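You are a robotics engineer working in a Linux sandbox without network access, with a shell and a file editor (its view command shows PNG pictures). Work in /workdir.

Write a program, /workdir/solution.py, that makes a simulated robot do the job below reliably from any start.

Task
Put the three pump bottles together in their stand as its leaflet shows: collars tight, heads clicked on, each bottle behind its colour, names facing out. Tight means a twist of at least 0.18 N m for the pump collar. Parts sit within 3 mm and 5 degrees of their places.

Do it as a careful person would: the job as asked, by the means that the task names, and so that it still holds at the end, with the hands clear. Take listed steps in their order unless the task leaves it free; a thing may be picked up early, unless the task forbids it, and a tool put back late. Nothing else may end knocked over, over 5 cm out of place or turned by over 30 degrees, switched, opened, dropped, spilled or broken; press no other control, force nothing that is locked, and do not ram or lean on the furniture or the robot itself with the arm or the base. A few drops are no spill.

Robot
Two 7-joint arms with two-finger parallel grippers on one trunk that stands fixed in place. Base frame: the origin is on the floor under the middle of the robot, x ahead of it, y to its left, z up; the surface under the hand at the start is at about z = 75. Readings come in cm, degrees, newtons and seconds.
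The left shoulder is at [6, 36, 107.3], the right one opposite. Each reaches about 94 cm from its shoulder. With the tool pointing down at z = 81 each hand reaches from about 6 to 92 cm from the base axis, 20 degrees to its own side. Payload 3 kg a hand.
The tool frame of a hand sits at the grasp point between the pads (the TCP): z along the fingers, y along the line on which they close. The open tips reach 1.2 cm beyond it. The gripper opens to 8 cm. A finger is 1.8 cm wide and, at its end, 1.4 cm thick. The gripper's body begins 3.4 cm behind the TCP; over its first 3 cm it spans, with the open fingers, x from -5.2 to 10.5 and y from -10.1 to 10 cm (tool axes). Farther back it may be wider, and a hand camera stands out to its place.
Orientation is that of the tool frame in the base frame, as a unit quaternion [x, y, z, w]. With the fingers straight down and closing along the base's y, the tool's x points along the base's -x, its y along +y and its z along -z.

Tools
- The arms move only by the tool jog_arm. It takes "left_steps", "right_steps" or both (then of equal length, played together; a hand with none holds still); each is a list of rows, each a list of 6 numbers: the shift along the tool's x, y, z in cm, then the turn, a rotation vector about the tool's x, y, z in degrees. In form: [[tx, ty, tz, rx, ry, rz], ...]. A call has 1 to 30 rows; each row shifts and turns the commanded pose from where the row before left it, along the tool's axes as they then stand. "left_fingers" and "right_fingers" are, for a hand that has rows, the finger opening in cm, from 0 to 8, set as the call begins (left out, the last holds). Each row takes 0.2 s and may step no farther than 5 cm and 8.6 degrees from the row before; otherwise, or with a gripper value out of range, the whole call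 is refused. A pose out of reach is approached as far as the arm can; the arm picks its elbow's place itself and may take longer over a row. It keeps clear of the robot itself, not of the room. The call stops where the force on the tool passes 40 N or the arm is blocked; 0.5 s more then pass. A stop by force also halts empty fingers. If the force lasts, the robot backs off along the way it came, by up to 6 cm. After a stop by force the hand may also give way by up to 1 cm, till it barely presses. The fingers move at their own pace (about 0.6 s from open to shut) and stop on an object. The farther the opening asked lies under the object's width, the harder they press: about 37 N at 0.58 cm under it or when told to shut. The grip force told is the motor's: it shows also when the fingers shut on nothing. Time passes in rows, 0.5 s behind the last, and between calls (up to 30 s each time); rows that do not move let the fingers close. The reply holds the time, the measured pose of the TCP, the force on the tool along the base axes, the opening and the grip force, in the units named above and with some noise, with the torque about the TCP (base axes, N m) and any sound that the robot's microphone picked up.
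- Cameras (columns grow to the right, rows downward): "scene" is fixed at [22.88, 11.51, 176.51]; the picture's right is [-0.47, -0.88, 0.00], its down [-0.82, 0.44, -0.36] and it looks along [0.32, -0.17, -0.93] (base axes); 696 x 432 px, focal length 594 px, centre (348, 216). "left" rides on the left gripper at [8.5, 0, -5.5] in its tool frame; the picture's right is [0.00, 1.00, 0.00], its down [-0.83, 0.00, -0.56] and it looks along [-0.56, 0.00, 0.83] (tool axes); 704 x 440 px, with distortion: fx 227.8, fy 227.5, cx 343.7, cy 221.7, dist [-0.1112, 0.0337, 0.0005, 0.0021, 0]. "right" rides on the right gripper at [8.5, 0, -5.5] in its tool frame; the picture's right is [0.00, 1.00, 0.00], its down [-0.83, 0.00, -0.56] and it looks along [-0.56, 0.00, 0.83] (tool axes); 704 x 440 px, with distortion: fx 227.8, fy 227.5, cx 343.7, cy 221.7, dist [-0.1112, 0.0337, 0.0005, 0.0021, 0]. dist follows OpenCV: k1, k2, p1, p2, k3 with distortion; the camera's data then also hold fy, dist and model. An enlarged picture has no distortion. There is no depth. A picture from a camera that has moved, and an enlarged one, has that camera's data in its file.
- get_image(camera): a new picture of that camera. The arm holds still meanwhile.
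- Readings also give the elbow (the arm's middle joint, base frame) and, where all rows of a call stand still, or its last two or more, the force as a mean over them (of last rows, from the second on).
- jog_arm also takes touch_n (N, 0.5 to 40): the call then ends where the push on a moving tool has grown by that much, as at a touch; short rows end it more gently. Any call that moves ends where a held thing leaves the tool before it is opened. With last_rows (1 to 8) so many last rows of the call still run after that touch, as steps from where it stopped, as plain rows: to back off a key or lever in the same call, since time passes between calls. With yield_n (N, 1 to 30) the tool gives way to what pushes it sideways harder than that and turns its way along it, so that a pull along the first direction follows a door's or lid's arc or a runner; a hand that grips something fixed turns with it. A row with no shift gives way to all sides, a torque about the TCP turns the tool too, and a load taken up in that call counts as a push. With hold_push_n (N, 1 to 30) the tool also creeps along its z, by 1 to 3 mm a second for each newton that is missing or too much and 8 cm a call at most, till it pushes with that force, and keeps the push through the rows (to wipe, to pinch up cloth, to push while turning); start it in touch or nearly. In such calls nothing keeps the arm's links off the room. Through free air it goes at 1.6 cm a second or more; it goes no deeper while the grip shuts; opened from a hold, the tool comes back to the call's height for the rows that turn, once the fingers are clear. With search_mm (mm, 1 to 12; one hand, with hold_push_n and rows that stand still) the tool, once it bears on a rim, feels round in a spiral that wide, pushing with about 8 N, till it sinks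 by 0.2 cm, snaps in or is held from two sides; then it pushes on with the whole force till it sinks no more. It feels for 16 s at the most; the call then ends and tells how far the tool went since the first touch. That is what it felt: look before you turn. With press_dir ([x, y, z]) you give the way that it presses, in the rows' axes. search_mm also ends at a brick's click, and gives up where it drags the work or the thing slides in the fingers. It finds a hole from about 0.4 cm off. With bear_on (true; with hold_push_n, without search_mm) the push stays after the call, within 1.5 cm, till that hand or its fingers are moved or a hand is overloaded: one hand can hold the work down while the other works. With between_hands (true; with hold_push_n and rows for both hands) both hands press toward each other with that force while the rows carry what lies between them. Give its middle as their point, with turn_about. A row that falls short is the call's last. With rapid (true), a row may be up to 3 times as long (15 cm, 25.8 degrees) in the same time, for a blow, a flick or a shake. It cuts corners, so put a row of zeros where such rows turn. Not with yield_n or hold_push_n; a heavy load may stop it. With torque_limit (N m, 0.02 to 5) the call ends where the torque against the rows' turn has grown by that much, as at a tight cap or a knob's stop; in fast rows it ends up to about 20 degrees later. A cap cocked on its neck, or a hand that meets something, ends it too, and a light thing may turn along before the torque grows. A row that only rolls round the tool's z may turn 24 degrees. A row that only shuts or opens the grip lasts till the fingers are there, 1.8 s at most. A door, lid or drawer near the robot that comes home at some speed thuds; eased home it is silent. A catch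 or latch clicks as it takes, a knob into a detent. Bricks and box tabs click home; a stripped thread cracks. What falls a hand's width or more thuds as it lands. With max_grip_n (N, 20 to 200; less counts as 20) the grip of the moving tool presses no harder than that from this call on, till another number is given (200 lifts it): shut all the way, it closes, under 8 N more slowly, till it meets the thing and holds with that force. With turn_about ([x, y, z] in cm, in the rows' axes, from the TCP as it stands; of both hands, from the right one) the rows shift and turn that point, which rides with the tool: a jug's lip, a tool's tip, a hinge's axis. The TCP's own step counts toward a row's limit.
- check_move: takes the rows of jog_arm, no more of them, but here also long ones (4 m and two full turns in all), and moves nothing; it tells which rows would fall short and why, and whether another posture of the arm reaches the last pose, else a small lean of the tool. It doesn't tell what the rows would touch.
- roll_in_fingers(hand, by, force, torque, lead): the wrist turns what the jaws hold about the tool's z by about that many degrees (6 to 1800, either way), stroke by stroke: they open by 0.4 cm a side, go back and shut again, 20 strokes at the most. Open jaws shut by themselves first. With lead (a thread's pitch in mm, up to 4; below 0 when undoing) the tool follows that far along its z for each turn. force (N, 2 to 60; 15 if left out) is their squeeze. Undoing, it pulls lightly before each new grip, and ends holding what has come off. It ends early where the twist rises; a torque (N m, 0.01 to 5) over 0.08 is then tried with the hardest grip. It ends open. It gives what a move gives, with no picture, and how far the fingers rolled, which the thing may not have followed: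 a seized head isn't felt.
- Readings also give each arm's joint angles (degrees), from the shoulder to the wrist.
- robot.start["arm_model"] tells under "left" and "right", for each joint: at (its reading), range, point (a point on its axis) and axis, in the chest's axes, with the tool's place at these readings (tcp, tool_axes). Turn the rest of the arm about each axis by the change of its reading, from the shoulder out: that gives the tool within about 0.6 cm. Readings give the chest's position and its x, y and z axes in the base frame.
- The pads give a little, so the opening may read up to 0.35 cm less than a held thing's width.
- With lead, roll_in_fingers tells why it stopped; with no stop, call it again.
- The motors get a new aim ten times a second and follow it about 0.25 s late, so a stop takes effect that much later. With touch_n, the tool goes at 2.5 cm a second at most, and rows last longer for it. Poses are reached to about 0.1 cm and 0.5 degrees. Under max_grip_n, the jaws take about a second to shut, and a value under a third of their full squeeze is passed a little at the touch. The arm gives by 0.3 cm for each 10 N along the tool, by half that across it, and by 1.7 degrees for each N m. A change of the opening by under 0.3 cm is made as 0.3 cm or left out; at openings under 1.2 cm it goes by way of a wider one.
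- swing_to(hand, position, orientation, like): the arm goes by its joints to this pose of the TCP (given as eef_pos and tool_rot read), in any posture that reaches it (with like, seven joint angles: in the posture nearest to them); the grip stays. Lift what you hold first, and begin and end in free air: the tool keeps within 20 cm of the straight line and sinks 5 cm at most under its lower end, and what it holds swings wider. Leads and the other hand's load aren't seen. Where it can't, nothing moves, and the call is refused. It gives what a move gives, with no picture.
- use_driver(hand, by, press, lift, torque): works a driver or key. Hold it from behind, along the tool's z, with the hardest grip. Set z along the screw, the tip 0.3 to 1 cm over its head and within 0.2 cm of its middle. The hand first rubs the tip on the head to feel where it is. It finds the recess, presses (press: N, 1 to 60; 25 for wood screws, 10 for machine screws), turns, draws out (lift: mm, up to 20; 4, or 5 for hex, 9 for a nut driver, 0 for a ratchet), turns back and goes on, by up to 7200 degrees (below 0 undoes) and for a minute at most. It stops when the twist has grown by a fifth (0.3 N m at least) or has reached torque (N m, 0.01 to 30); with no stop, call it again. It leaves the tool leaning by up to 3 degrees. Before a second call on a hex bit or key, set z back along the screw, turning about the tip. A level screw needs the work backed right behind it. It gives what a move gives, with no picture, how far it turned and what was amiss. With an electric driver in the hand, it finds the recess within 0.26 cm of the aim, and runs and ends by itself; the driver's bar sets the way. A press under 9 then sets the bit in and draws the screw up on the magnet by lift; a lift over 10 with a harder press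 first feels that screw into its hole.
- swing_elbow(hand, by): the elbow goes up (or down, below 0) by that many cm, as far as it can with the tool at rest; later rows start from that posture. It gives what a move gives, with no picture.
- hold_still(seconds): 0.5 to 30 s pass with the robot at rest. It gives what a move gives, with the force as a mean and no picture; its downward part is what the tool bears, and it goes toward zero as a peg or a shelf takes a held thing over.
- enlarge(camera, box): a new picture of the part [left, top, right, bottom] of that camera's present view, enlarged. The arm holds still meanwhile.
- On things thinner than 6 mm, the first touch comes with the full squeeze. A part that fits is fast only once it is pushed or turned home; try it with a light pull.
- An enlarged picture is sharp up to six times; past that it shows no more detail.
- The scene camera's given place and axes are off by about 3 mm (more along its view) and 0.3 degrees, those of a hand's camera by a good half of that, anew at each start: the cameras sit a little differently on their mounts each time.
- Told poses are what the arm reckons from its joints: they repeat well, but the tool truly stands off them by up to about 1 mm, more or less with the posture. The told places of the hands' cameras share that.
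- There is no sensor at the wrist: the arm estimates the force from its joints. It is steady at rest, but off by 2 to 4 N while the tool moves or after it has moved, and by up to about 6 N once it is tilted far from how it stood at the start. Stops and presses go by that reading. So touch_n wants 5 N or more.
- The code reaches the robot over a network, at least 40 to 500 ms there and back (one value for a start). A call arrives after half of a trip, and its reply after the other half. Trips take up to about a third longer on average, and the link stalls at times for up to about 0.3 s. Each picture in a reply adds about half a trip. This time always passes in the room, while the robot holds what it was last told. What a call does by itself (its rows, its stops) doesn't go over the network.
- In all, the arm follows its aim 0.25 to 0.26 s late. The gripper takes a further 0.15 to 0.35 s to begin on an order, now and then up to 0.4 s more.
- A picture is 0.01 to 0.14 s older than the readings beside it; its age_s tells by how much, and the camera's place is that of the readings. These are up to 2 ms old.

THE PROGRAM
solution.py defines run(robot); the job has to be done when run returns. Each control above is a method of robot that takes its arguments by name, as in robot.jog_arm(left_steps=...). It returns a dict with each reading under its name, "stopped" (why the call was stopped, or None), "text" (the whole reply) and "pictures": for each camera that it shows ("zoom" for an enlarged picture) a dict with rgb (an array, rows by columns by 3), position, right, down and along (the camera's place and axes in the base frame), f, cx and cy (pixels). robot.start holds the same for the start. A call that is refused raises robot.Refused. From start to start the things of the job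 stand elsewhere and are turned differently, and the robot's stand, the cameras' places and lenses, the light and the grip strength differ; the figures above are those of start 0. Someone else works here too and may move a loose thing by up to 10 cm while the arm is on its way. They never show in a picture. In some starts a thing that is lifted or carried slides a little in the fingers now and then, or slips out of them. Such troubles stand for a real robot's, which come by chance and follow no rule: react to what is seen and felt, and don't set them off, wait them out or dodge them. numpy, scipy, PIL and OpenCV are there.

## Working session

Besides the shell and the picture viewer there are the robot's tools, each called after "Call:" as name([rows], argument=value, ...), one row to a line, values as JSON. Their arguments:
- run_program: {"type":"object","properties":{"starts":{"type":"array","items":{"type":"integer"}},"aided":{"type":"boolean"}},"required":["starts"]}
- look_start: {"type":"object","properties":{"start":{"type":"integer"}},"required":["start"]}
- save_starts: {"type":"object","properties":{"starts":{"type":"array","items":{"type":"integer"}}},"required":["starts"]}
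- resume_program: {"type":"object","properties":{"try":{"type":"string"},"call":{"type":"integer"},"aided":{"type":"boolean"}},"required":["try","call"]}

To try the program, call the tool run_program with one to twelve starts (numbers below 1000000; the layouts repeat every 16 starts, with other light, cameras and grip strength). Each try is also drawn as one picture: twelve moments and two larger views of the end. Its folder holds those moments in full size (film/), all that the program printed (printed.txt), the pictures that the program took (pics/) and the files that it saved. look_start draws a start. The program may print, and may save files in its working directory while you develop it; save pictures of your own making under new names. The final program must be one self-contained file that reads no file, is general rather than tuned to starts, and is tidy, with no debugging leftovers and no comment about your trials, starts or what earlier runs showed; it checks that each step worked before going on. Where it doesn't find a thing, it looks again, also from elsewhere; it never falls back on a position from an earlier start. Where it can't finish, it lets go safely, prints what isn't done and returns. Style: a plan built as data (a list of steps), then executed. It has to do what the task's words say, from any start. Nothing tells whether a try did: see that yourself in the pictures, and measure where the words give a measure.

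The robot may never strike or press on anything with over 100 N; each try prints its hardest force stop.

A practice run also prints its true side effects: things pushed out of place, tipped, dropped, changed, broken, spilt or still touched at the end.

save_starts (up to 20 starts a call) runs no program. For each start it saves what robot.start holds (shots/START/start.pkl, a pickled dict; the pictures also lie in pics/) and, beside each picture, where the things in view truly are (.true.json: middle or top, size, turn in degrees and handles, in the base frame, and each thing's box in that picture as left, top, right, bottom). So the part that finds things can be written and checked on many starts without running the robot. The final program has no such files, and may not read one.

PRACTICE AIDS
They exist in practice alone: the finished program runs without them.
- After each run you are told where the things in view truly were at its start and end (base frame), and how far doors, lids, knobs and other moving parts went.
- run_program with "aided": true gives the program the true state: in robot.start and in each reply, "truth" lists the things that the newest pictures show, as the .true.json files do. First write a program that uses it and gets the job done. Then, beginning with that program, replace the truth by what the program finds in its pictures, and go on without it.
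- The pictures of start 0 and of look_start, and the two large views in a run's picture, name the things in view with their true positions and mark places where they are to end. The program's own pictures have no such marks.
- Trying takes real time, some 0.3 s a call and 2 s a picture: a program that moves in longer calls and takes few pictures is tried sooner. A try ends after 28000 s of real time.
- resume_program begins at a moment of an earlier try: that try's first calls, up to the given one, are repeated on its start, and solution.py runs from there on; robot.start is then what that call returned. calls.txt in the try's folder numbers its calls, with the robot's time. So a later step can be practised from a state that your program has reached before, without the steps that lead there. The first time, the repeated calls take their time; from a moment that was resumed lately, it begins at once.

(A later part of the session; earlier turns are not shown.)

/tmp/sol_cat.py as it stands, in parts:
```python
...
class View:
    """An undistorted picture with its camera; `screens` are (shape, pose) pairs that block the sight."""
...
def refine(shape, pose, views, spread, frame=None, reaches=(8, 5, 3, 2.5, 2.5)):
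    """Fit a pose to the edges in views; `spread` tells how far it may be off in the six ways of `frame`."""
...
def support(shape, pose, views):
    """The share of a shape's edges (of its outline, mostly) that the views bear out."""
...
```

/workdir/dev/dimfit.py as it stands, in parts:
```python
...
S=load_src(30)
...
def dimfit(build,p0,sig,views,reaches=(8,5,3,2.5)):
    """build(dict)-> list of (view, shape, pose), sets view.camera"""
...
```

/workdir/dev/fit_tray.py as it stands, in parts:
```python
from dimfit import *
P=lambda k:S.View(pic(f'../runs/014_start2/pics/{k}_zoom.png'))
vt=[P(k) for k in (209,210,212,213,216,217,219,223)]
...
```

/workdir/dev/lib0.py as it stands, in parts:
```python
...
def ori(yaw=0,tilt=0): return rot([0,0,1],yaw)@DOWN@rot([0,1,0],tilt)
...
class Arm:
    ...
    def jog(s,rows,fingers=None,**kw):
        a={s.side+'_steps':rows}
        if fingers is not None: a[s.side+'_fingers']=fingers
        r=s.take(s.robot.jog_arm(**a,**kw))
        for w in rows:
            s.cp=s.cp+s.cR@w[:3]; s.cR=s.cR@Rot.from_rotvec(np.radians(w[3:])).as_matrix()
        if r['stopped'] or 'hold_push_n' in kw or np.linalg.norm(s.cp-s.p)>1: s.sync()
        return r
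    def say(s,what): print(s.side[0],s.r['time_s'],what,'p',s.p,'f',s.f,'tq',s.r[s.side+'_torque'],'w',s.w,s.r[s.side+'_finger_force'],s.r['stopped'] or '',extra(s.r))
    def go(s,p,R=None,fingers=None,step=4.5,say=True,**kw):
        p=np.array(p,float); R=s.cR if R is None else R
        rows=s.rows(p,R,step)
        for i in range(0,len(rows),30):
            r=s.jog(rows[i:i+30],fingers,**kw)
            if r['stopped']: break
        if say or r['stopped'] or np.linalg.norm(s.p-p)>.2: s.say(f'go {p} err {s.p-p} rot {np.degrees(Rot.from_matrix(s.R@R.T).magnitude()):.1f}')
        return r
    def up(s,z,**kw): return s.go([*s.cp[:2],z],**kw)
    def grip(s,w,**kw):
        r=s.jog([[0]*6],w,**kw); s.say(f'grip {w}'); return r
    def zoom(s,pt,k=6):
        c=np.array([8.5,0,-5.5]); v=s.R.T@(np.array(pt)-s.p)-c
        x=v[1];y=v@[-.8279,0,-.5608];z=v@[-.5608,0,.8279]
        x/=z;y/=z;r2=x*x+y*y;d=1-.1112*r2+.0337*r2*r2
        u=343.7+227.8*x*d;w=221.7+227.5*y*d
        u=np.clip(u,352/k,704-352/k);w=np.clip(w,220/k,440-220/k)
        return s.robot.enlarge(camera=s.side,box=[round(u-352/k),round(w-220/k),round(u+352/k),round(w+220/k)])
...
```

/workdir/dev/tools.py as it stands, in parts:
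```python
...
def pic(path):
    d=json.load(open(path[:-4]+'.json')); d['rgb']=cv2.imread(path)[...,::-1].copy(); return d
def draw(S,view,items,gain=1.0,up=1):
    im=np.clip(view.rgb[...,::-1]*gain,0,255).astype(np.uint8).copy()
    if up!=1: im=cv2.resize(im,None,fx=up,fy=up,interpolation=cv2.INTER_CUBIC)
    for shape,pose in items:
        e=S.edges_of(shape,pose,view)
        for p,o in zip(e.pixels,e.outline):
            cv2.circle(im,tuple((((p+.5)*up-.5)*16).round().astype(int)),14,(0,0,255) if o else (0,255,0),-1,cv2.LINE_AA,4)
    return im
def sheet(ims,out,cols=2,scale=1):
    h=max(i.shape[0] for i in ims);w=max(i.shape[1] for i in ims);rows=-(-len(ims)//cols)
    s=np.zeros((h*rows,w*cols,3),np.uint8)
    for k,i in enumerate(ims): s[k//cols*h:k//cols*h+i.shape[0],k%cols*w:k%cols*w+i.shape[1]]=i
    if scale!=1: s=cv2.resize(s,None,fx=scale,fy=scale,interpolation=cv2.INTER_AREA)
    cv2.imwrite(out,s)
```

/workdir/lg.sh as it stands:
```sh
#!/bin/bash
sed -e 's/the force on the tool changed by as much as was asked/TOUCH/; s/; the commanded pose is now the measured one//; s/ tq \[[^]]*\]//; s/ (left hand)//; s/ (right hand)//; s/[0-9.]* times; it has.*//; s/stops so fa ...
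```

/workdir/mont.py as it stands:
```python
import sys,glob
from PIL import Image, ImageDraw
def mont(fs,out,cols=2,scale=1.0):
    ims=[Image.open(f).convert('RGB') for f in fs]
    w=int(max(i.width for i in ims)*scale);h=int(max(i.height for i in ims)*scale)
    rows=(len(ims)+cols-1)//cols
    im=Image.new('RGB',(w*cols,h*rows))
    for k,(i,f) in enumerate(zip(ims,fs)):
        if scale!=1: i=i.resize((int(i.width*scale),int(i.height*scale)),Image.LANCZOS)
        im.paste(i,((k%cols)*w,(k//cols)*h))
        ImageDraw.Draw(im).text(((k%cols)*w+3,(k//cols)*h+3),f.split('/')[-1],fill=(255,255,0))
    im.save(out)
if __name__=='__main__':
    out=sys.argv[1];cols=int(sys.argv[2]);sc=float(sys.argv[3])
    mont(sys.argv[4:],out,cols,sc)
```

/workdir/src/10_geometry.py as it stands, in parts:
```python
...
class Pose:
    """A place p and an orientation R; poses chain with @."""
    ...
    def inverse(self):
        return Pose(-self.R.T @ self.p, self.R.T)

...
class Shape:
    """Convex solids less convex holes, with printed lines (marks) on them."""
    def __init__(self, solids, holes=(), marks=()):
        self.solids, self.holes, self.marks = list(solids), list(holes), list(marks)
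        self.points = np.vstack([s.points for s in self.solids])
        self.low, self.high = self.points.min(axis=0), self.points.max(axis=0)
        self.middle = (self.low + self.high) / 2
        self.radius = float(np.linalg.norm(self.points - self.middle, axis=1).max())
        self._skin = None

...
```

Call:
resume_program(try="012_start2", call=167, aided=true)

```text
start 2: the program ran to its end; ended at 348 s after 38 calls; force stops 0; side effects: none; picture: runs/016_start2/film.png
truly, at the start (base frame, cm): refill bottle middle [61.0, 13.5, 82.4], turned -90.0 degrees; pump chamber middle [61.0, -21.5, 82.5], turned -90.0 degrees; pump spring middle [41.4, 16.6, 77.7], turned -12.0 degrees; pump piston middle [41.1, 26.8, 78.3], turned 110.0 degrees; refill bottle middle [61.0, 21.9, 82.4], turned -86.0 degrees; pump chamber middle [61.0, -29.0, 82.5], turned -90.0 degrees; pump spring middle [52.2, 34.6, 77.7], turned 128.0 degrees; pump piston middle [36.4, 0.7, 78.3], turned -17.0 degrees; refill bottle middle [61.0, 30.3, 82.4], turned -93.0 degrees; pump chamber middle [61.0, -36.5, 82.5], turned -90.0 degrees; pump spring middle [40.1, 35.1, 77.7], turned -55.0 degrees; pump piston middle [53.8, 13.3, 78.3], turned 70.0 degrees; drip tray middle [42.3, -1.3, 77.0], turned 98.0 degrees; name strip middle [38.5, 21.0, 77.6], turned -90.0 degrees; pump collar middle [51.8, -23.3, 77.6], turned -93.0 degrees; pump head middle [42.1, -21.5, 77.2], turned -90.0 degrees
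truly, at the end (base frame, cm): refill bottle middle [58.7, 3.4, 83.2], turned -90.0 degrees; pump spring middle [41.4, 16.6, 77.7], turned -12.0 degrees; pump piston middle [41.1, 26.8, 78.3], turned 110.0 degrees; refill bottle middle [58.7, -3.9, 83.2], turned -90.0 degrees; pump chamber middle [61.0, -29.0, 82.5], turned -90.0 degrees; pump piston middle [36.4, 0.7, 78.3], turned -17.0 degrees; refill bottle middle [58.6, -11.5, 83.2], turned -90.0 degrees; pump chamber middle [61.0, -36.5, 82.5], turned -90.0 degrees; pump spring middle [40.1, 35.1, 77.7], turned -55.0 degrees; pump piston middle [58.8, 3.5, 91.5], turned 70.0 degrees; drip tray middle [53.5, -4.1, 78.6], turned 90.0 degrees; name strip middle [51.0, -4.0, 79.2], turned -90.0 degrees; pump collar middle [58.7, 3.4, 89.6], turned -108.0 degrees; pump head middle [57.5, 3.5, 93.6], turned -90.0 degrees; pump collar middle [52.0, -29.0, 77.6], turned -90.0 degrees; pump head middle [42.1, -29.0, 77.2], turned -90.0 degrees
```

```bash
cd /workdir && ./lg.sh runs/016_start2/log.txt 200 | tail -n +9;  python3 mont.py v/a.png 3 .7 $(ls runs/016_start2/pics/*zoom.png | sed -n '2p;5p;7p;8p;9p;10p')
```

```text
r 310.5 go [ 52.14 -12.76 84. ] err [-0.03 -0.05 -0.06] rot 0.3 p [ 52.11 -12.81 83.94] f [-0.3 2.1 -2.2] w 0.27 28.0 
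 refill bottle [58.7, 3.4, 83.2] -90.0 0 [77.0, 89.4]
 refill bottle [58.7, -3.9, 83.2] -90.0 0 [77.0, 89.4]
 refill bottle [58.6, -11.5, 83.2] -90.0 0 [77.0, 89.4]
 drip tray [53.3, -4.1, 82.4] 90.0 0 [81.5, 83.3]
r 312.5 go [ 52.14 -12.76 81.4 ] err [-0.04 -0.06 0. ] rot 0.3 p [ 52.1 -12.82 81.4 ] f [0.5 1.4 0.1] w 0.27 27.4 
 drip tray [53.3, -4.1, 79.8] 90.0 0 [79.0, 80.7]
r 314.4 go [ 52.14 -12.76 79.4 ] err [-0.04 -0.02 1.63] rot 0.4 p [ 52.1 -12.78 81.03] f [0.8 2. 0.4] w 0.27 27.6 stopped in row 5: TOUCH
 drip tray [53.3, -4.1, 79.4] 90.0 1 [78.6, 80.3]
r 315.7 grip 1.2 p [ 52.1 -12.78 81.03] f [1.3 2.4 0.1] w 1.25 0.0 
 drip tray [53.4, -4.1, 79.0] 90.0 18 [77.8, 80.3]
r 317.0 go [ 52.1 -12.78 83. ] err [-0.03 -0.02 0. ] rot 0.1 p [ 52.07 -12.8 83. ] f [-0.2 1. 0.1] w 1.25 0.1 
 refill bottle [58.7, 3.4, 83.2] -90.0 0 [77.0, 89.4]
 refill bottle [58.7, -3.9, 83.2] -90.0 0 [77.0, 89.4]
 refill bottle [58.6, -11.5, 83.2] -90.0 0 [77.0, 89.4]
 drip tray [53.4, -4.1, 79.0] 90.0 18 [77.8, 80.3]
r 318.6 go [ 48. -22. 86.] err [-0.02 0.02 -0.03] rot 0.1 p [ 47.98 -21.98 85.97] f [ 2. 2.3 -0.3] w 1.25 0.1 
r 321.8 go [ 50. -24. 105.] err [-0.05 0.07 0.05] rot 0.4 p [ 49.95 -23.93 105.05] f [ 0.5 1.6 -1. ] w 1.25 0.0 
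l 325.1 go [38.5 30.3 90. ] err [ 0.01 -0.02 -0.03] rot 0.4 p [38.51 30.28 89.97] f [ 0.6 -0.1 -0.8] w 1.61 0.0 
l 329.9 go [38.5 30.3 79.7] err [ 0.03 -0. -0.07] rot 0.3 p [38.53 30.3 79.63] f [2.2 0.4 0.1] w 1.61 0.0 
l 331.1 grip 0 p [38.53 30.31 79.64] f [2.4 0.9 0. ] w 0.34 28.0 
l 332.8 go [38.5 30.3 86. ] err [-0.02 -0.06 0. ] rot 0.3 p [38.48 30.24 86. ] f [ 1.3 1.6 -1.5] w 0.34 27.7 
l 334.7 go [51. 10. 86.] err [-0.03 0.03 -0.03] rot 0.1 p [50.97 10.03 85.97] f [ 1.5 2. -2.1] w 0.34 28.0 
l 335.9 go [50.99 5.3 86. ] err [ 0.01 0.02 -0.05] rot 0.1 p [51. 5.32 85.95] f [ 0.1 0.6 -2.8] w 0.34 27.8 
 name strip [51.0, -4.0, 84.0] -90.0 1 [82.5, 85.4]
l 338.2 go [50.99 5.3 82.6 ] err [ 0.01 -0.07 -0.01] rot 0.2 p [51. 5.23 82.59] f [ 0.2 -0.3 -2. ] w 0.34 27.5 
 name strip [51.0, -4.0, 80.5] -90.0 1 [79.1, 82.0]
l 340.7 go [50.99 5.3 80. ] err [ 0.04 -0.06 1.69] rot 0.2 p [51.03 5.24 81.69] f [-0.3 1.3 0. ] w 0.34 28.1 stopped in row 8: TOUCH
 name strip [51.0, -4.0, 79.6] -90.0 0 [78.2, 81.1]
l 342.2 grip 1.6 p [51.02 5.25 81.67] f [-1. 1.8 -1.7] w 1.63 0.0 
l 343.1 go [51.03 5.24 85. ] err [ 0. 0.04 -0.02] rot 0.1 p [51.03 5.28 84.98] f [ 1.5 0.5 -2.8] w 1.63 0.0 
 refill bottle [58.7, 3.4, 83.2] -90.0 0 [77.0, 89.4]
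 refill bottle [58.7, -3.9, 83.2] -90.0 0 [77.0, 89.4]
 refill bottle [58.6, -11.5, 83.2] -90.0 0 [77.0, 89.4]
 drip tray [53.5, -4.1, 78.6] 90.0 0 [77.8, 79.5]
 name strip [51.0, -4.0, 79.2] -90.0 0 [77.8, 80.6]
l 344.6 go [44. 12. 88.] err [-0.1 0. -0.13] rot 0.3 p [43.9 12. 87.87] f [ 1.4 2.3 -0.8] w 1.63 0.1 
l 348.1 go [44. 0. 90.] err [ 0.03 0.01 -0.07] rot 0.3 p [44.03 0.01 89.93] f [ 0. -0.4 -2.3] w 1.63 0.0 
```

View /workdir/v/a.png

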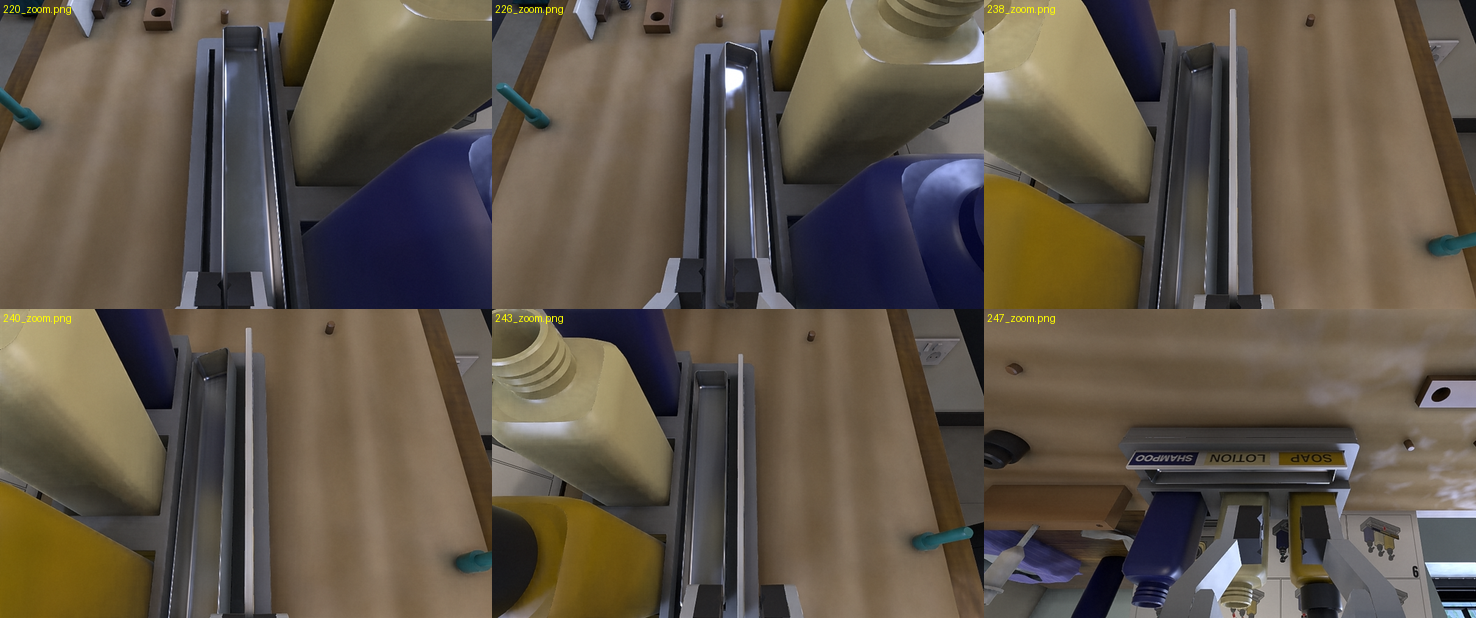

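```bash
cd /workdir && python3 mont.py v/a.png 4 .55 $(for i in $(seq 0 15); do echo shots/$i/pics/000_left.png; done)
```

```text
(no output)
```

View /workdir/v/a.png

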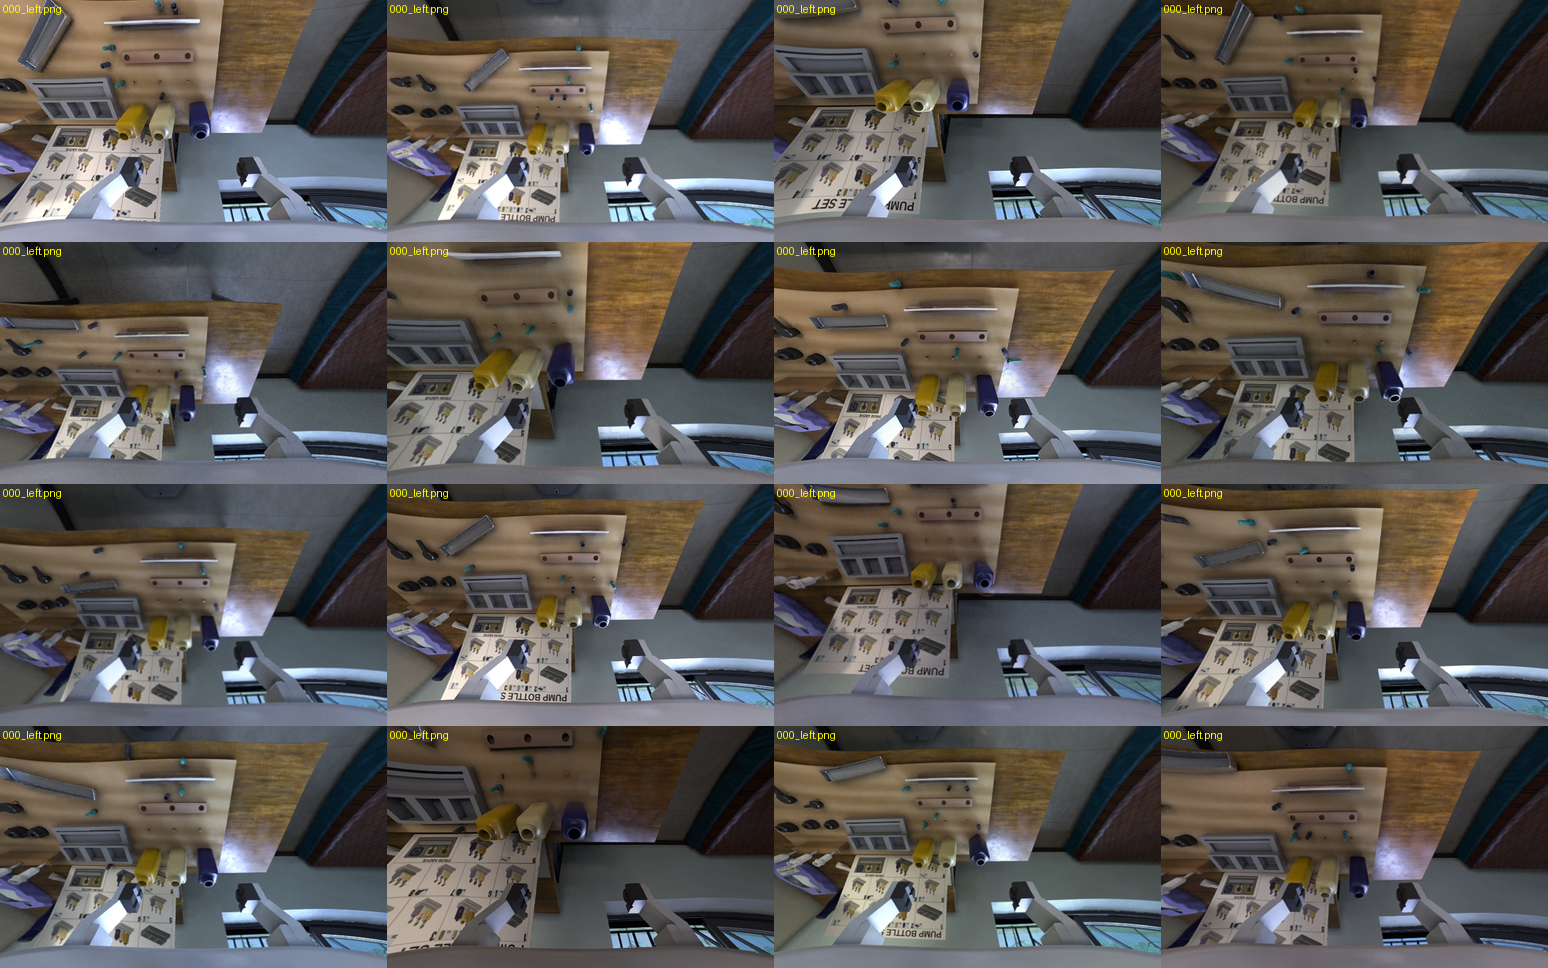

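```bash
cd /workdir && cat > dev/e7.py <<'EOF'
def run(robot):
    R=Arm(robot,'right'); L=Arm(robot,'left')
    def box(A,b): A.robot.enlarge(camera=A.side,box=b)
    def look(A,t,views,k=6,d=7):
        for yaw,tilt in views:
            o=ori(yaw,tilt); A.go(np.array(t)-d*o[:,2],o,say=False); A.zoom(t,k); print(t,yaw,tilt)
    for A,s in ((R,-1),(L,1)):
        A.go([46,s*22-9,104],ori(0,34))
        for w in (8,4,0):
            A.grip(w); A.jog([[0]*6]*3); A.say('w'); box(A,[168,220,520,440])
        box(A,[285,280,402,353]); box(A,[0,0,704,440]); A.grip(8)
    L.go([45,40,108],ori(0,10))
    R.go([47,-26.5,95],ori()); look(R,[48.45,-26.5,77.3],[(0,0),(0,-33),(60,-20),(0,34)])
    look(R,[57,-26.5,77.6],[(0,0),(0,-30)]); R.go([52,-26.5,90],ori(0,0)); look(R,[57,-26.5,77.6],[(0,34)],d=10)
    R.go([55,-26.5,97],ori()); look(R,[66,-26.5,87],[(0,-35),(0,0),(0,34)],5); R.up(100)
    look(R,[66,-34,82],[(0,-40)],1.6,14); R.up(102); look(R,[66,-34,80],[(0,34),(-45,0)],2,20)
    R.go([55,-30,104],ori()); look(R,[62,-9,78],[(0,10)],2,14); look(R,[62,-9,78],[(0,34),(-60,20),(40,-10)],2,15)
    R.go([60,-45,104],ori(-60,35)); box(R,[72,0,632,350]); R.go([78,-42,100],ori(-90,80)); box(R,[0,0,704,440]); R.go([45,-40,108],ori(0,10)); box(R,[0,0,704,440])
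    L.go([48,8,100],ori()); look(L,[48.1,5.2,78.3],[(0,0),(0,-30),(0,34)],5.5); look(L,[51.9,2.8,77.7],[(0,0),(-20,-25),(0,34)],6,8)
    L.go([55,10,98],ori()); look(L,[66,8.5,87.3],[(0,-35),(0,0),(0,34)],5); L.up(100); look(L,[66,16.9,83],[(0,-40),(40,-20)],2,14); L.up(102); look(L,[66,16.9,83],[(0,34)],2,14)
    look(L,[50,16,77],[(0,34),(0,-5),(70,20)],1.6,16)
    L.go([60,40,104],ori(60,35)); box(L,[72,0,632,350]); L.go([78,36,100],ori(90,80)); box(L,[0,0,704,440]);L.go([50,30,108],ori()); L.go([50,0,104],ori(0,-25)); box(L,[0,0,704,440])
EOF
cat dev/lib0.py dev/e7.py > solution.py
```

```text
(no output)
```

Call:
run_program(starts=[0], aided=true)

```text
start 0: the program ran to its end; ended at 127 s after 114 calls; force stops 1, the hardest at 43 N; side effects: none; picture: runs/017_start0/film.png
truly, at the start (base frame, cm): refill bottle middle [66.0, 8.5, 82.4], turned -90.0 degrees; pump chamber middle [66.0, -26.5, 82.5], turned -90.0 degrees; pump spring middle [51.9, 2.8, 77.7], turned -165.0 degrees; pump piston middle [56.8, 5.5, 78.3], turned -48.0 degrees; refill bottle middle [66.0, 16.9, 82.4], turned -86.0 degrees; pump chamber middle [66.0, -34.0, 82.5], turned -90.0 degrees; pump spring middle [41.2, 20.8, 77.7], turned 23.0 degrees; pump piston middle [40.6, 17.7, 78.3], turned -146.0 degrees; refill bottle middle [65.5, 26.5, 82.4], turned -82.0 degrees; pump chamber middle [66.0, -41.5, 82.5], turned -90.0 degrees; pump spring middle [60.6, 16.4, 77.7], turned 20.0 degrees; pump piston middle [48.1, 5.2, 78.3], turned -31.0 degrees; drip tray middle [46.5, -10.5, 77.0], turned -54.0 degrees; name strip middle [43.5, 16.0, 77.6], turned -90.0 degrees; pump collar middle [57.0, -26.5, 77.6], turned -90.0 degrees; pump head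 middle [47.1, -26.5, 77.2], turned -90.0 degrees
truly, at the end (base frame, cm): refill bottle middle [66.0, 8.5, 82.4], turned -90.0 degrees; pump chamber middle [66.1, -26.5, 82.5], turned -91.0 degrees; pump spring middle [51.9, 2.8, 77.7], turned -165.0 degrees; pump piston middle [56.8, 5.5, 78.3], turned -48.0 degrees; refill bottle middle [66.0, 16.9, 82.4], turned -86.0 degrees; pump chamber middle [66.0, -34.0, 82.5], turned -90.0 degrees; pump spring middle [41.2, 20.8, 77.7], turned 23.0 degrees; pump piston middle [40.6, 17.7, 78.3], turned -146.0 degrees; refill bottle middle [65.5, 26.5, 82.4], turned -82.0 degrees; pump chamber middle [66.0, -41.5, 82.5], turned -90.0 degrees; pump spring middle [60.6, 16.4, 77.7], turned 20.0 degrees; pump piston middle [48.1, 5.2, 78.3], turned -31.0 degrees; drip tray middle [46.5, -10.5, 77.0], turned -54.0 degrees; name strip middle [43.5, 16.0, 77.6], turned -90.0 degrees; pump collar middle [53.2, -31.8, 77.6], turned -90.0 degrees; pump head middle [47.2, -26.5, 77.2], turned -90.0 degrees
```

```bash
cd /workdir && ./lg.sh runs/017_start0/log.txt 120 | grep -E "stopped| w p "; ls runs/017_start0/pics/*zoom.png | sed 's/.*\///; s/_zoom.png//' | tr '\n' ' '; python3 mont.py v/a.png 6 .38 $(ls runs/017_start0/pics/*zoom.png)
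```

```text
r 3.5 w p [ 46.04 -31.02 104.02] f [ 1.8 -1.2 0.2] w 8.0 0.1 
r 6.1 w p [ 46.04 -31.02 104.02] f [ 1.7 -1.2 0.2] w 3.99 0.0 
r 8.5 w p [ 46.04 -31.02 104.02] f [ 1.7 -1.2 0.2] w 0.0 28.7 
l 13.8 w p [ 45.99 13. 104.02] f [ 2.1 -0.3 1. ] w 8.0 0.0 
l 16.2 w p [ 45.99 13.01 104.02] f [ 2.1 -0.3 1. ] w 3.99 0.1 
l 18.6 w p [ 45.99 13.01 104.02] f [ 2.1 -0.3 1. ] w 0.0 28.6 
004 008 011 012 013 019 022 026 027 028 034 037 039 042 044 046 050 053 055 058 061 065 068 072 074 076 079 081 084 086 090 092 095 097 099 102 105 107 110 113 116 119 121 124 126 128 131 134 
```

View /workdir/v/a.png

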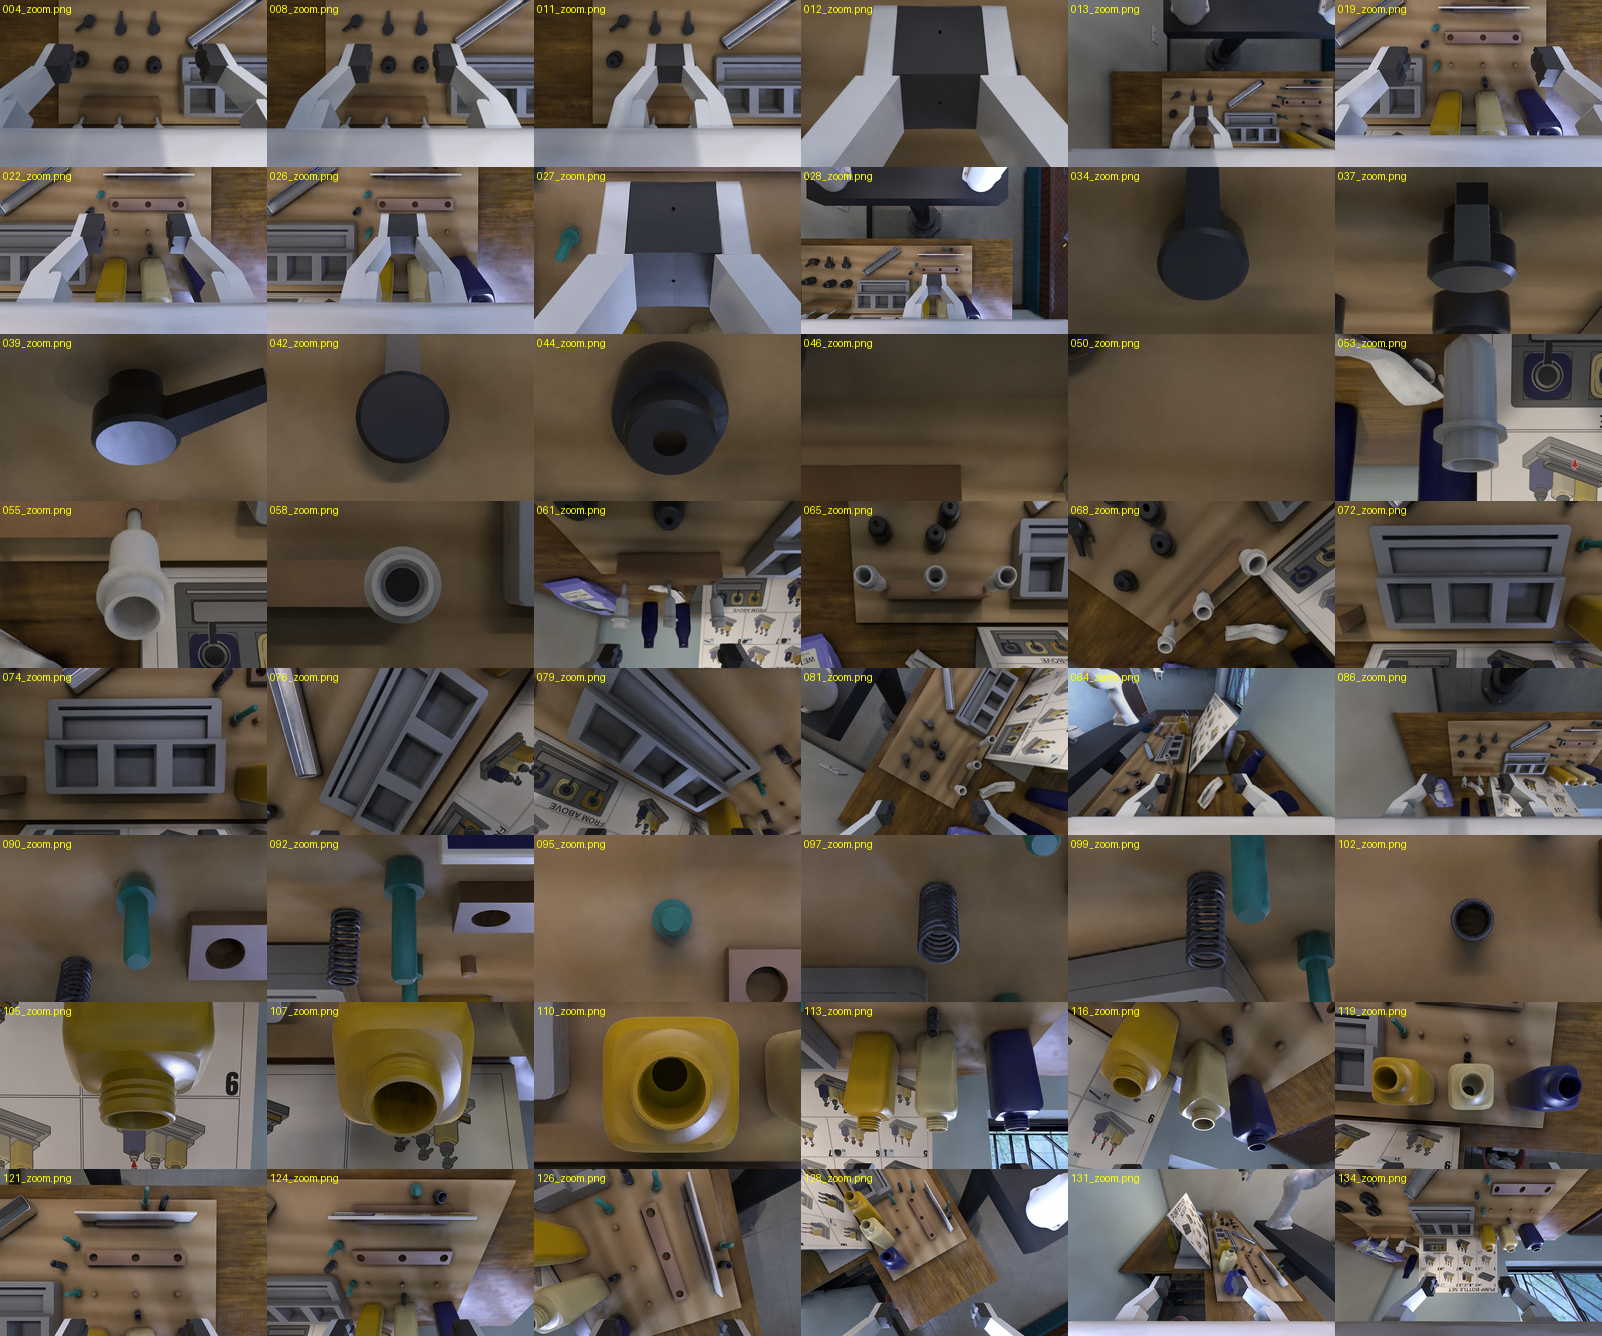

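```bash
cd /workdir && ./lg.sh runs/017_start0/log.txt 260 | grep -E " go " | tail -8; python3 mont.py v/a.png 2 1 runs/017_start0/pics/{004,012,019,027}_zoom.png
```

```text
l 100.3 go [69.91 8.5 93.1 ] err [-0.51 -0.03 0.14] rot 3.0 p [69.4 8.47 93.24] f [ 2.8 -0.8 1.2] w 7.98 0.0 left hand out of reach, approached as far as the arm can: row 5 (row 5: the arm is stretched; short by 0.4 cm and 3.0 degrees) | 
l 101.4 go [ 69.91 8.5 100. ] err [-0.95 0.04 -2.22] rot 3.2 p [68.96 8.54 97.78] f [ 3. 0.9 -1. ] w 7.98 0.0 left hand out of reach, approached as far as the arm can: row 2 (row 2: the arm is stretched; short by 2.3 cm and 0.0 degrees) | 
l 107.3 go [ 62.33 13.82 102. ] err [-0.02 -0.01 0. ] rot 0.3 p [ 62.31 13.81 102. ] f [0.4 1.9 1.2] w 7.98 0.1 
l 109.7 go [73.83 16.9 94.61] err [-1.22 -0.3 0.78] rot 6.7 p [72.61 16.6 95.39] f [2.6 0. 0.9] w 7.98 0.0 left hand out of reach, approached as far as the arm can: row 9 (row 9: the arm is stretched; short by 1.5 cm and 7.0 degrees) | 
l 118.5 go [ 60. 40. 104.] err [-0.02 -0.15 0.13] rot 0.4 p [ 59.98 39.85 104.13] f [ 2.4 2.3 -0.9] w 7.98 0.0 
l 120.7 go [ 78. 36. 100.] err [-0.05 -0.05 0.08] rot 0.2 p [ 77.95 35.95 100.08] f [ 1.7 1.7 -2.3] w 7.98 0.2 
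l 125.1 go [ 50. 30. 108.] err [ 0.01 -0.09 0.04] rot 0.3 p [ 50.01 29.91 108.04] f [2.7 1.9 0.6] w 7.98 0.1 
l 127.1 go [ 50. 0. 104.] err [ 0.04 -0.22 -0.09] rot 0.4 p [ 50.04 -0.22 103.91] f [1.3 3.9 2. ] w 7.98 0.1 
```

View /workdir/v/a.png

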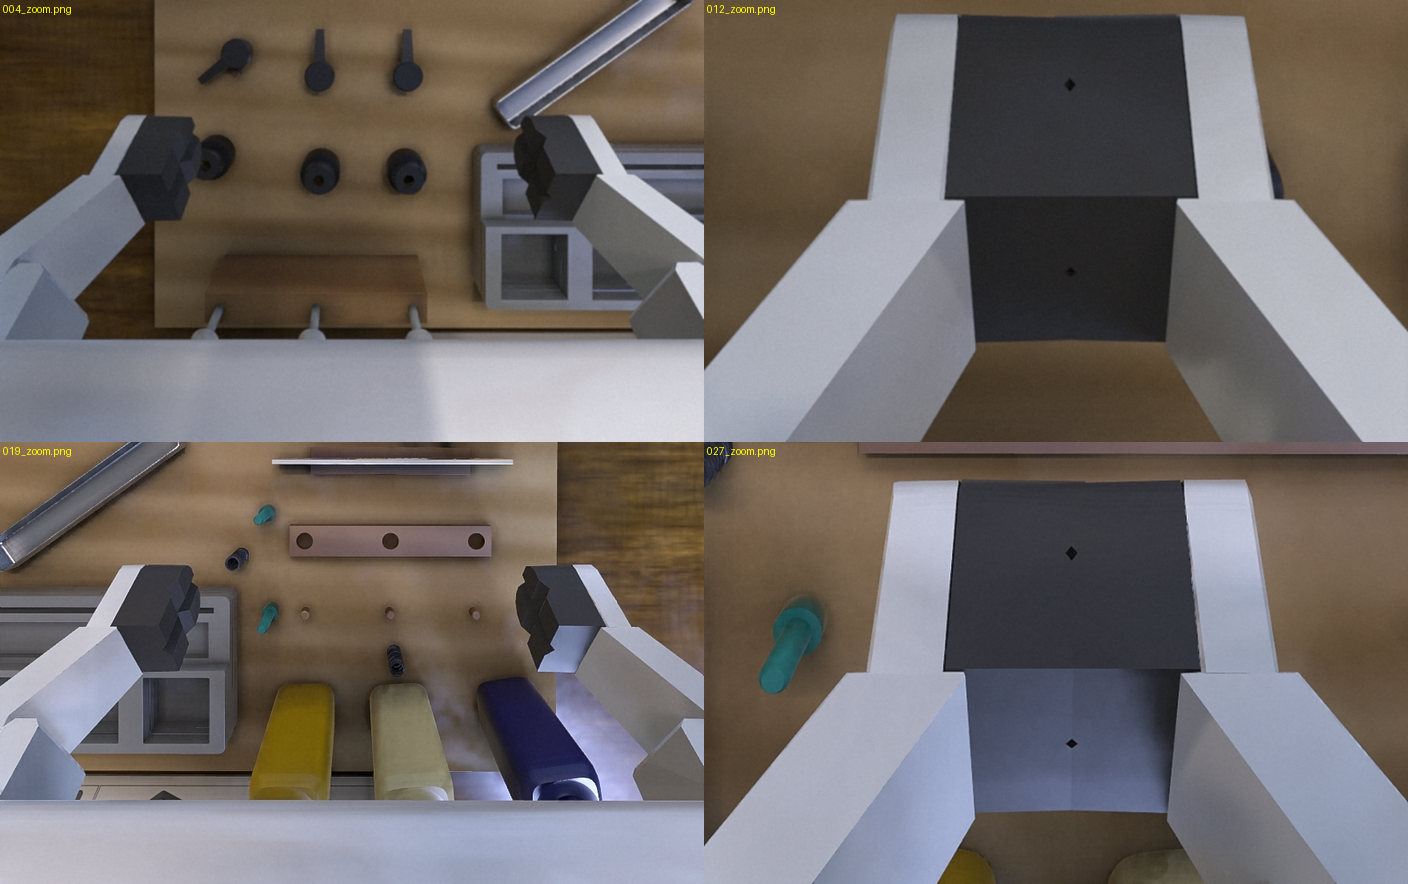

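```bash
cd /workdir && ./lg.sh runs/017_start0/log.txt 330 | grep -E " go " | grep -E "reach|force|stop|block" | head -6
```

```text
r 40.3 go [ 62.59 -26.5 85.89] err [-2.03 -0.02 1.2 ] rot 7.3 p [ 60.56 -26.52 87.09] f [-0.1 -0.2 -0.6] w 8.0 0.0 stopped in row 5: the force on the tool passed its limit at 43 N (the readings are from after the stop) 
r 55.6 go [ 77.18 -34. 96.58] err [-1.98 0.08 0.46] rot 7.4 p [ 75.2 -33.92 97.04] f [ 0.7 -1. 0.6] w 8.0 0.1 right hand out of reach, approached as far as the arm can: row 10 (row 10: the arm is stretched; short by 2.1 cm and 7.0 degrees) | 
r 64.3 go [70.39 -9. 90.44] err [-0.73 -0.05 0.2 ] rot 2.9 p [69.66 -9.05 90.64] f [0.6 0.5 1. ] w 8.0 0.0 right hand out of reach, approached as far as the arm can: row 3 (row 3: the arm is stretched; short by 0.8 cm and 3.0 degrees) | 
l 100.3 go [69.91 8.5 93.1 ] err [-0.51 -0.03 0.14] rot 3.0 p [69.4 8.47 93.24] f [ 2.8 -0.8 1.2] w 7.98 0.0 left hand out of reach, approached as far as the arm can: row 5 (row 5: the arm is stretched; short by 0.4 cm and 3.0 degrees) | 
l 101.4 go [ 69.91 8.5 100. ] err [-0.95 0.04 -2.22] rot 3.2 p [68.96 8.54 97.78] f [ 3. 0.9 -1. ] w 7.98 0.0 left hand out of reach, approached as far as the arm can: row 2 (row 2: the arm is stretched; short by 2.3 cm and 0.0 degrees) | 
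l 109.7 go [73.83 16.9 94.61] err [-1.22 -0.3 0.78] rot 6.7 p [72.61 16.6 95.39] f [2.6 0. 0.9] w 7.98 0.0 left hand out of reach, approached as far as the arm can: row 9 (row 9: the arm is stretched; short by 1.5 cm and 7.0 degrees) | 
```

```bash
cd /workdir && python3 - <<'EOF'
import re
s=open('src/10_geometry.py').read()
s=s.replace("self.points = np.vstack([s.points for s in self.solids])","self.points = np.vstack([s.points for s in self.solids] + self.marks)")
open('src/10_geometry.py','w').write(s)
EOF
cat shots/0/pics/000_left.json; echo; cat runs/017_start0/pics/004_zoom.json; echo; cd dev && cat > fit_fingers.py <<'EOF'
from dimfit import *
import pickle
CAM=S.Pose([8.5,0,-5.5],np.column_stack([[0,1,0],[-.8279,0,-.5608],[-.5608,0,.8279]]))
def fingers(d,h):
    m=[]
    for s in (1,-1):
        m+=[np.array([[d['xf'],s*(h+d['a']),-.4],[d['xf'],s*(h+d['a']),1.1]]),
            np.array([[d['xf'],s*(h+.25),d['zt']],[d['xf'],s*(h+1.3),d['zt']]]),
            np.array([[d['xu'],s*(h+d['u0']),-.8],[d['xu'],s*(h+d['u1']),-1.9]])]
    m+=[np.array([[d['xp'],-4,d['zp']],[d['xp'],4,d['zp']]])]
    return S.Shape([],marks=m)
def undist(path):
    d=pic(path); K=np.array([[d['f'],0,d['cx']-.5],[0,d['fy'],d['cy']-.5],[0,0,1]])
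    K2=np.array([[456,0,351.5],[0,456,0-.5],[0,0,1.]])
    m=cv2.initUndistortRectifyMap(K,np.array(d['dist']),None,K2,(704,440),cv2.CV_32FC1)
    d['rgb']=cv2.remap(d['rgb'],*m,cv2.INTER_CUBIC); d.update(f=456,cx=352,cy=0); return d
if __name__=='__main__':
  for k in ('004','008','019','022','011'): print(k,json.load(open(f'../runs/017_start0/pics/{k}_zoom.json'))['position'])
  r=pickle.load(open('../shots/0/start.pkl','rb'))
  for side in ('left','right'):
    tool=S.Pose(r[side+'_eef_pos'],S.Rotation.from_quat(r[side+'_tool_rot']).as_matrix()); v=S.View(r['pictures'][side]); c=tool.inverse()@v.told; print(c.p,c.R)
EOF
python3 fit_fingers.py
```

```text
{"position": [47.28, 23.88, 110.19], "right": [-0.0007, 1.0, 0.0019], "down": [0.8278, -0.0004, 0.5611], "along": [0.5611, 0.0019, -0.8278], "f": 227.8, "cx": 343.7, "cy": 221.7, "fy": 227.5, "dist": [-0.1112, 0.0337, 0.0005, 0.0021, 0], "model": "radial", "age_s": 0.042}
{"position": [42.13, -30.99, 113.19], "right": [-0.0042, 1.0, 0.0017], "down": [1.0, 0.0042, 0.0054], "along": [0.0054, 0.0017, -1.0], "f": 414.6, "cx": 354.4, "cy": 3.4, "age_s": 0.052}
004 [42.13, -30.99, 113.19]
008 [42.13, -30.99, 113.18]
019 [42.03, 12.94, 113.3]
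022 [42.03, 12.95, 113.3]
011 [42.13, -30.99, 113.18]
[ 8.44  -0.077 -5.48 ] [[ 0.003 -0.828 -0.561]
 [ 1.     0.001  0.003]
 [-0.002 -0.561  0.828]]
[ 8.441  0.06  -5.373] [[ 0.001 -0.827 -0.562]
 [ 1.     0.     0.001]
 [-0.001 -0.562  0.827]]
```

```bash
cd /workdir/dev && cat > fit_fingers2.py <<'EOF'
from fit_fingers import *
R=S.Rotation
def toolpose(r,side): return S.Pose(r[side+'_eef_pos'],R.from_quat(r[side+'_tool_rot']).as_matrix())
r0=pickle.load(open('../shots/0/start.pkl','rb'))
mount={s:toolpose(r0,s).inverse()@S.View(r0['pictures'][s]).told for s in ('left','right')}
V=[(S.View(pic(f'../runs/017_start0/pics/{k}_zoom.png')),s,w) for k,s,w in (('004','right',8),('008','right',3.99),('019','left',8),('022','left',3.99))]
p0=dict(xf=.9,a=.85,zt=1.25,xu=.95,u0=1.75,u1=2.5,xp=1.9,zp=-3.4,**{s+str(k):0 for s in ('left','right') for k in range(6)})
sig={k:.15 for k in p0}; sig['xp']=.001
def build(d):
    out=[]
    for v,s,w in V:
        v.camera=mount[s]@T([d[s+str(k)] for k in range(6)]); out.append((v,fingers(d,w/2),S.Pose()))
    return out
d=dimfit(build,p0,sig,None,(14,10,6,4,3,2.5))
sheet([draw(S,v,[(sh,po)],1) for v,sh,po in build(d)],'../v/a.png')
sh=fingers(d,4); rows=[]
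for k in range(16):
    r=pickle.load(open(f'../shots/{k}/start.pkl','rb'))
    for s in ('left','right'):
        v=S.View(undist(f'../shots/{k}/pics/000_{s}.png')); tool=toolpose(r,s); told=tool.inverse()@v.told; v.camera=told
        po=S.refine(sh,S.Pose(),[v],np.array([.3,.3,.3,.001,.001,.3]),frame=told,reaches=(16,12,8,5,3,2.5))
        true=po.inverse()@told; a=CAM.inverse()@told; b=CAM.inverse()@true
        rows.append([*a.p,*R.from_matrix(a.R).as_rotvec(degrees=True),*b.p,R.from_matrix(b.R).as_rotvec(degrees=True)[2],S.support(sh,po,[v])])
rows=np.array(rows); print(rows); print(rows.mean(0)); print(rows.std(0)); print((rows[:,6:10]-rows[:,[0,1,2,5]]).mean(0),(rows[:,6:10]-rows[:,[0,1,2,5]]).std(0))
EOF
python3 fit_fingers2.py
```

```text
reach 14 n 535 median 1.618
reach 10 n 524 median 1.55
reach 6 n 517 median 1.262
reach 4 n 495 median 0.79
reach 3 n 485 median 0.512
reach 2.5 n 450 median 0.257
xf=0.867(0.083) a=0.950(0.021) zt=1.171(0.078) xu=0.910(0.097) u0=1.852(0.083) u1=2.351(0.076) xp=1.900(0.001) zp=-3.373(0.074) left0=-0.037(0.028) left1=-0.075(0.073) left2=0.009(0.081) left3=0.002(0.144) left4=-0.046(0.130) left5=-0.001(0.113) right0=-0.147(0.026) right1=-0.021(0.074) right2=0.018(0.081) right3=0.021(0.144) right4=-0.065(0.111) right5=0.010(0.086)
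[[-0.077  0.039  0.05  -0.017  0.175 -0.069 -0.133  0.02  -0.004 -0.089  0.32 ]
 [ 0.06  -0.022  0.138 -0.115  0.068 -0.017 -0.098 -0.055  0.16   0.008  0.93 ]
 [-0.04   0.03   0.045 -0.186 -0.076  0.074  0.048 -0.079  0.061  0.042  0.37 ]
 [ 0.064 -0.006  0.205 -0.191 -0.059 -0.027  0.079  0.137  0.373 -0.036  0.52 ]
 [-0.1    0.016  0.047 -0.132  0.041  0.025 -0.078 -0.049  0.021 -0.076  0.391]
 [ 0.007 -0.011  0.178 -0.071 -0.034 -0.043  0.053 -0.175  0.284  0.148  0.974]
 [ 0.05  -0.058 -0.039 -0.083 -0.025  0.008  0.013  0.074  0.253 -0.066  0.786]
 [-0.01  -0.136  0.041 -0.121 -0.038  0.03  -0.058 -0.03   0.054  0.007  0.944]
 [-0.007 -0.099 -0.034 -0.169  0.054 -0.038  0.112  0.053  0.095  0.2    0.512]
 [-0.076 -0.134  0.127 -0.103 -0.033 -0.06   0.16  -0.226  0.2    0.194  0.94 ]
 [-0.04  -0.097 -0.017 -0.087  0.089  0.009 -0.068  0.134  0.236 -0.153  0.429]
 [-0.07  -0.07   0.085 -0.059  0.075  0.001 -0.195 -0.152  0.107 -0.176  0.935]
 [ 0.063 -0.002  0.019 -0.156  0.037 -0.078 -0.052 -0.119 -0.139 -0.327  0.609]
 [ 0.033 -0.117  0.066 -0.095 -0.006 -0.082  0.055 -0.102 -0.265 -0.04   0.969]
 [ 0.023 -0.056  0.011 -0.051  0.016 -0.142 -0.056  0.055  0.171  0.128  0.404]
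 [-0.023 -0.171  0.057  0.027 -0.039 -0.114  0.062 -0.125  0.054  0.023  0.98 ]
 [-0.08  -0.061 -0.017  0.029  0.016  0.036  0.121 -0.029 -0.092  0.113  0.46 ]
 [-0.05  -0.053  0.097  0.003  0.007  0.15  -0.038  0.01   0.194  0.081  0.414]
 [-0.01   0.027  0.067 -0.124 -0.011 -0.054  0.04  -0.128  0.125  0.197  0.968]
 [ 0.097 -0.088  0.13  -0.173 -0.047 -0.025  0.036 -0.231 -0.148  0.108  0.893]
 [ 0.05  -0.05   0.002 -0.129  0.033 -0.028 -0.085 -0.198 -0.274 -0.068  0.755]
 [ 0.02  -0.136  0.041 -0.054  0.022 -0.019  0.079 -0.115 -0.04  -0.085  0.956]
 [ 0.005 -0.067 -0.006 -0.085  0.177  0.036  0.137  0.076  0.053  0.124  0.385]
 [-0.06  -0.125  0.024 -0.111  0.099  0.006 -0.03  -0.207  0.107 -0.26   0.96 ]
 [ 0.023 -0.057 -0.006 -0.175 -0.043 -0.021  0.02  -0.012  0.032  0.1    0.382]
 [-0.017 -0.11   0.019 -0.177 -0.052 -0.043  0.049 -0.043  0.099 -0.223  0.443]
 [-0.01  -0.05  -0.034 -0.126 -0.004 -0.014 -0.035 -0.066  0.101 -0.021  0.362]
 [-0.05  -0.101  0.113 -0.183 -0.02  -0.005 -0.046 -0.112  0.182  0.036  0.948]
 [ 0.02  -0.091 -0.026 -0.079  0.032 -0.011  0.059  0.142  0.182 -0.141  0.505]
 [-0.06  -0.106  0.049 -0.046  0.033 -0.004 -0.095 -0.084 -0.089 -0.066  0.944]
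 [-0.007  0.049  0.07  -0.075  0.066  0.01  -0.042 -0.063 -0.112  0.246  0.559]
 [ 0.07  -0.065  0.113 -0.025 -0.057  0.03   0.176 -0.022 -0.063 -0.138  0.98 ]]
[-0.006 -0.062  0.05  -0.098  0.016 -0.015  0.006 -0.054  0.06  -0.007  0.685]
[0.051 0.056 0.062 0.061 0.062 0.054 0.087 0.102 0.151 0.14  0.254]
[0.012 0.008 0.01  0.008] [0.09 0.11 0.15 0.15]
```

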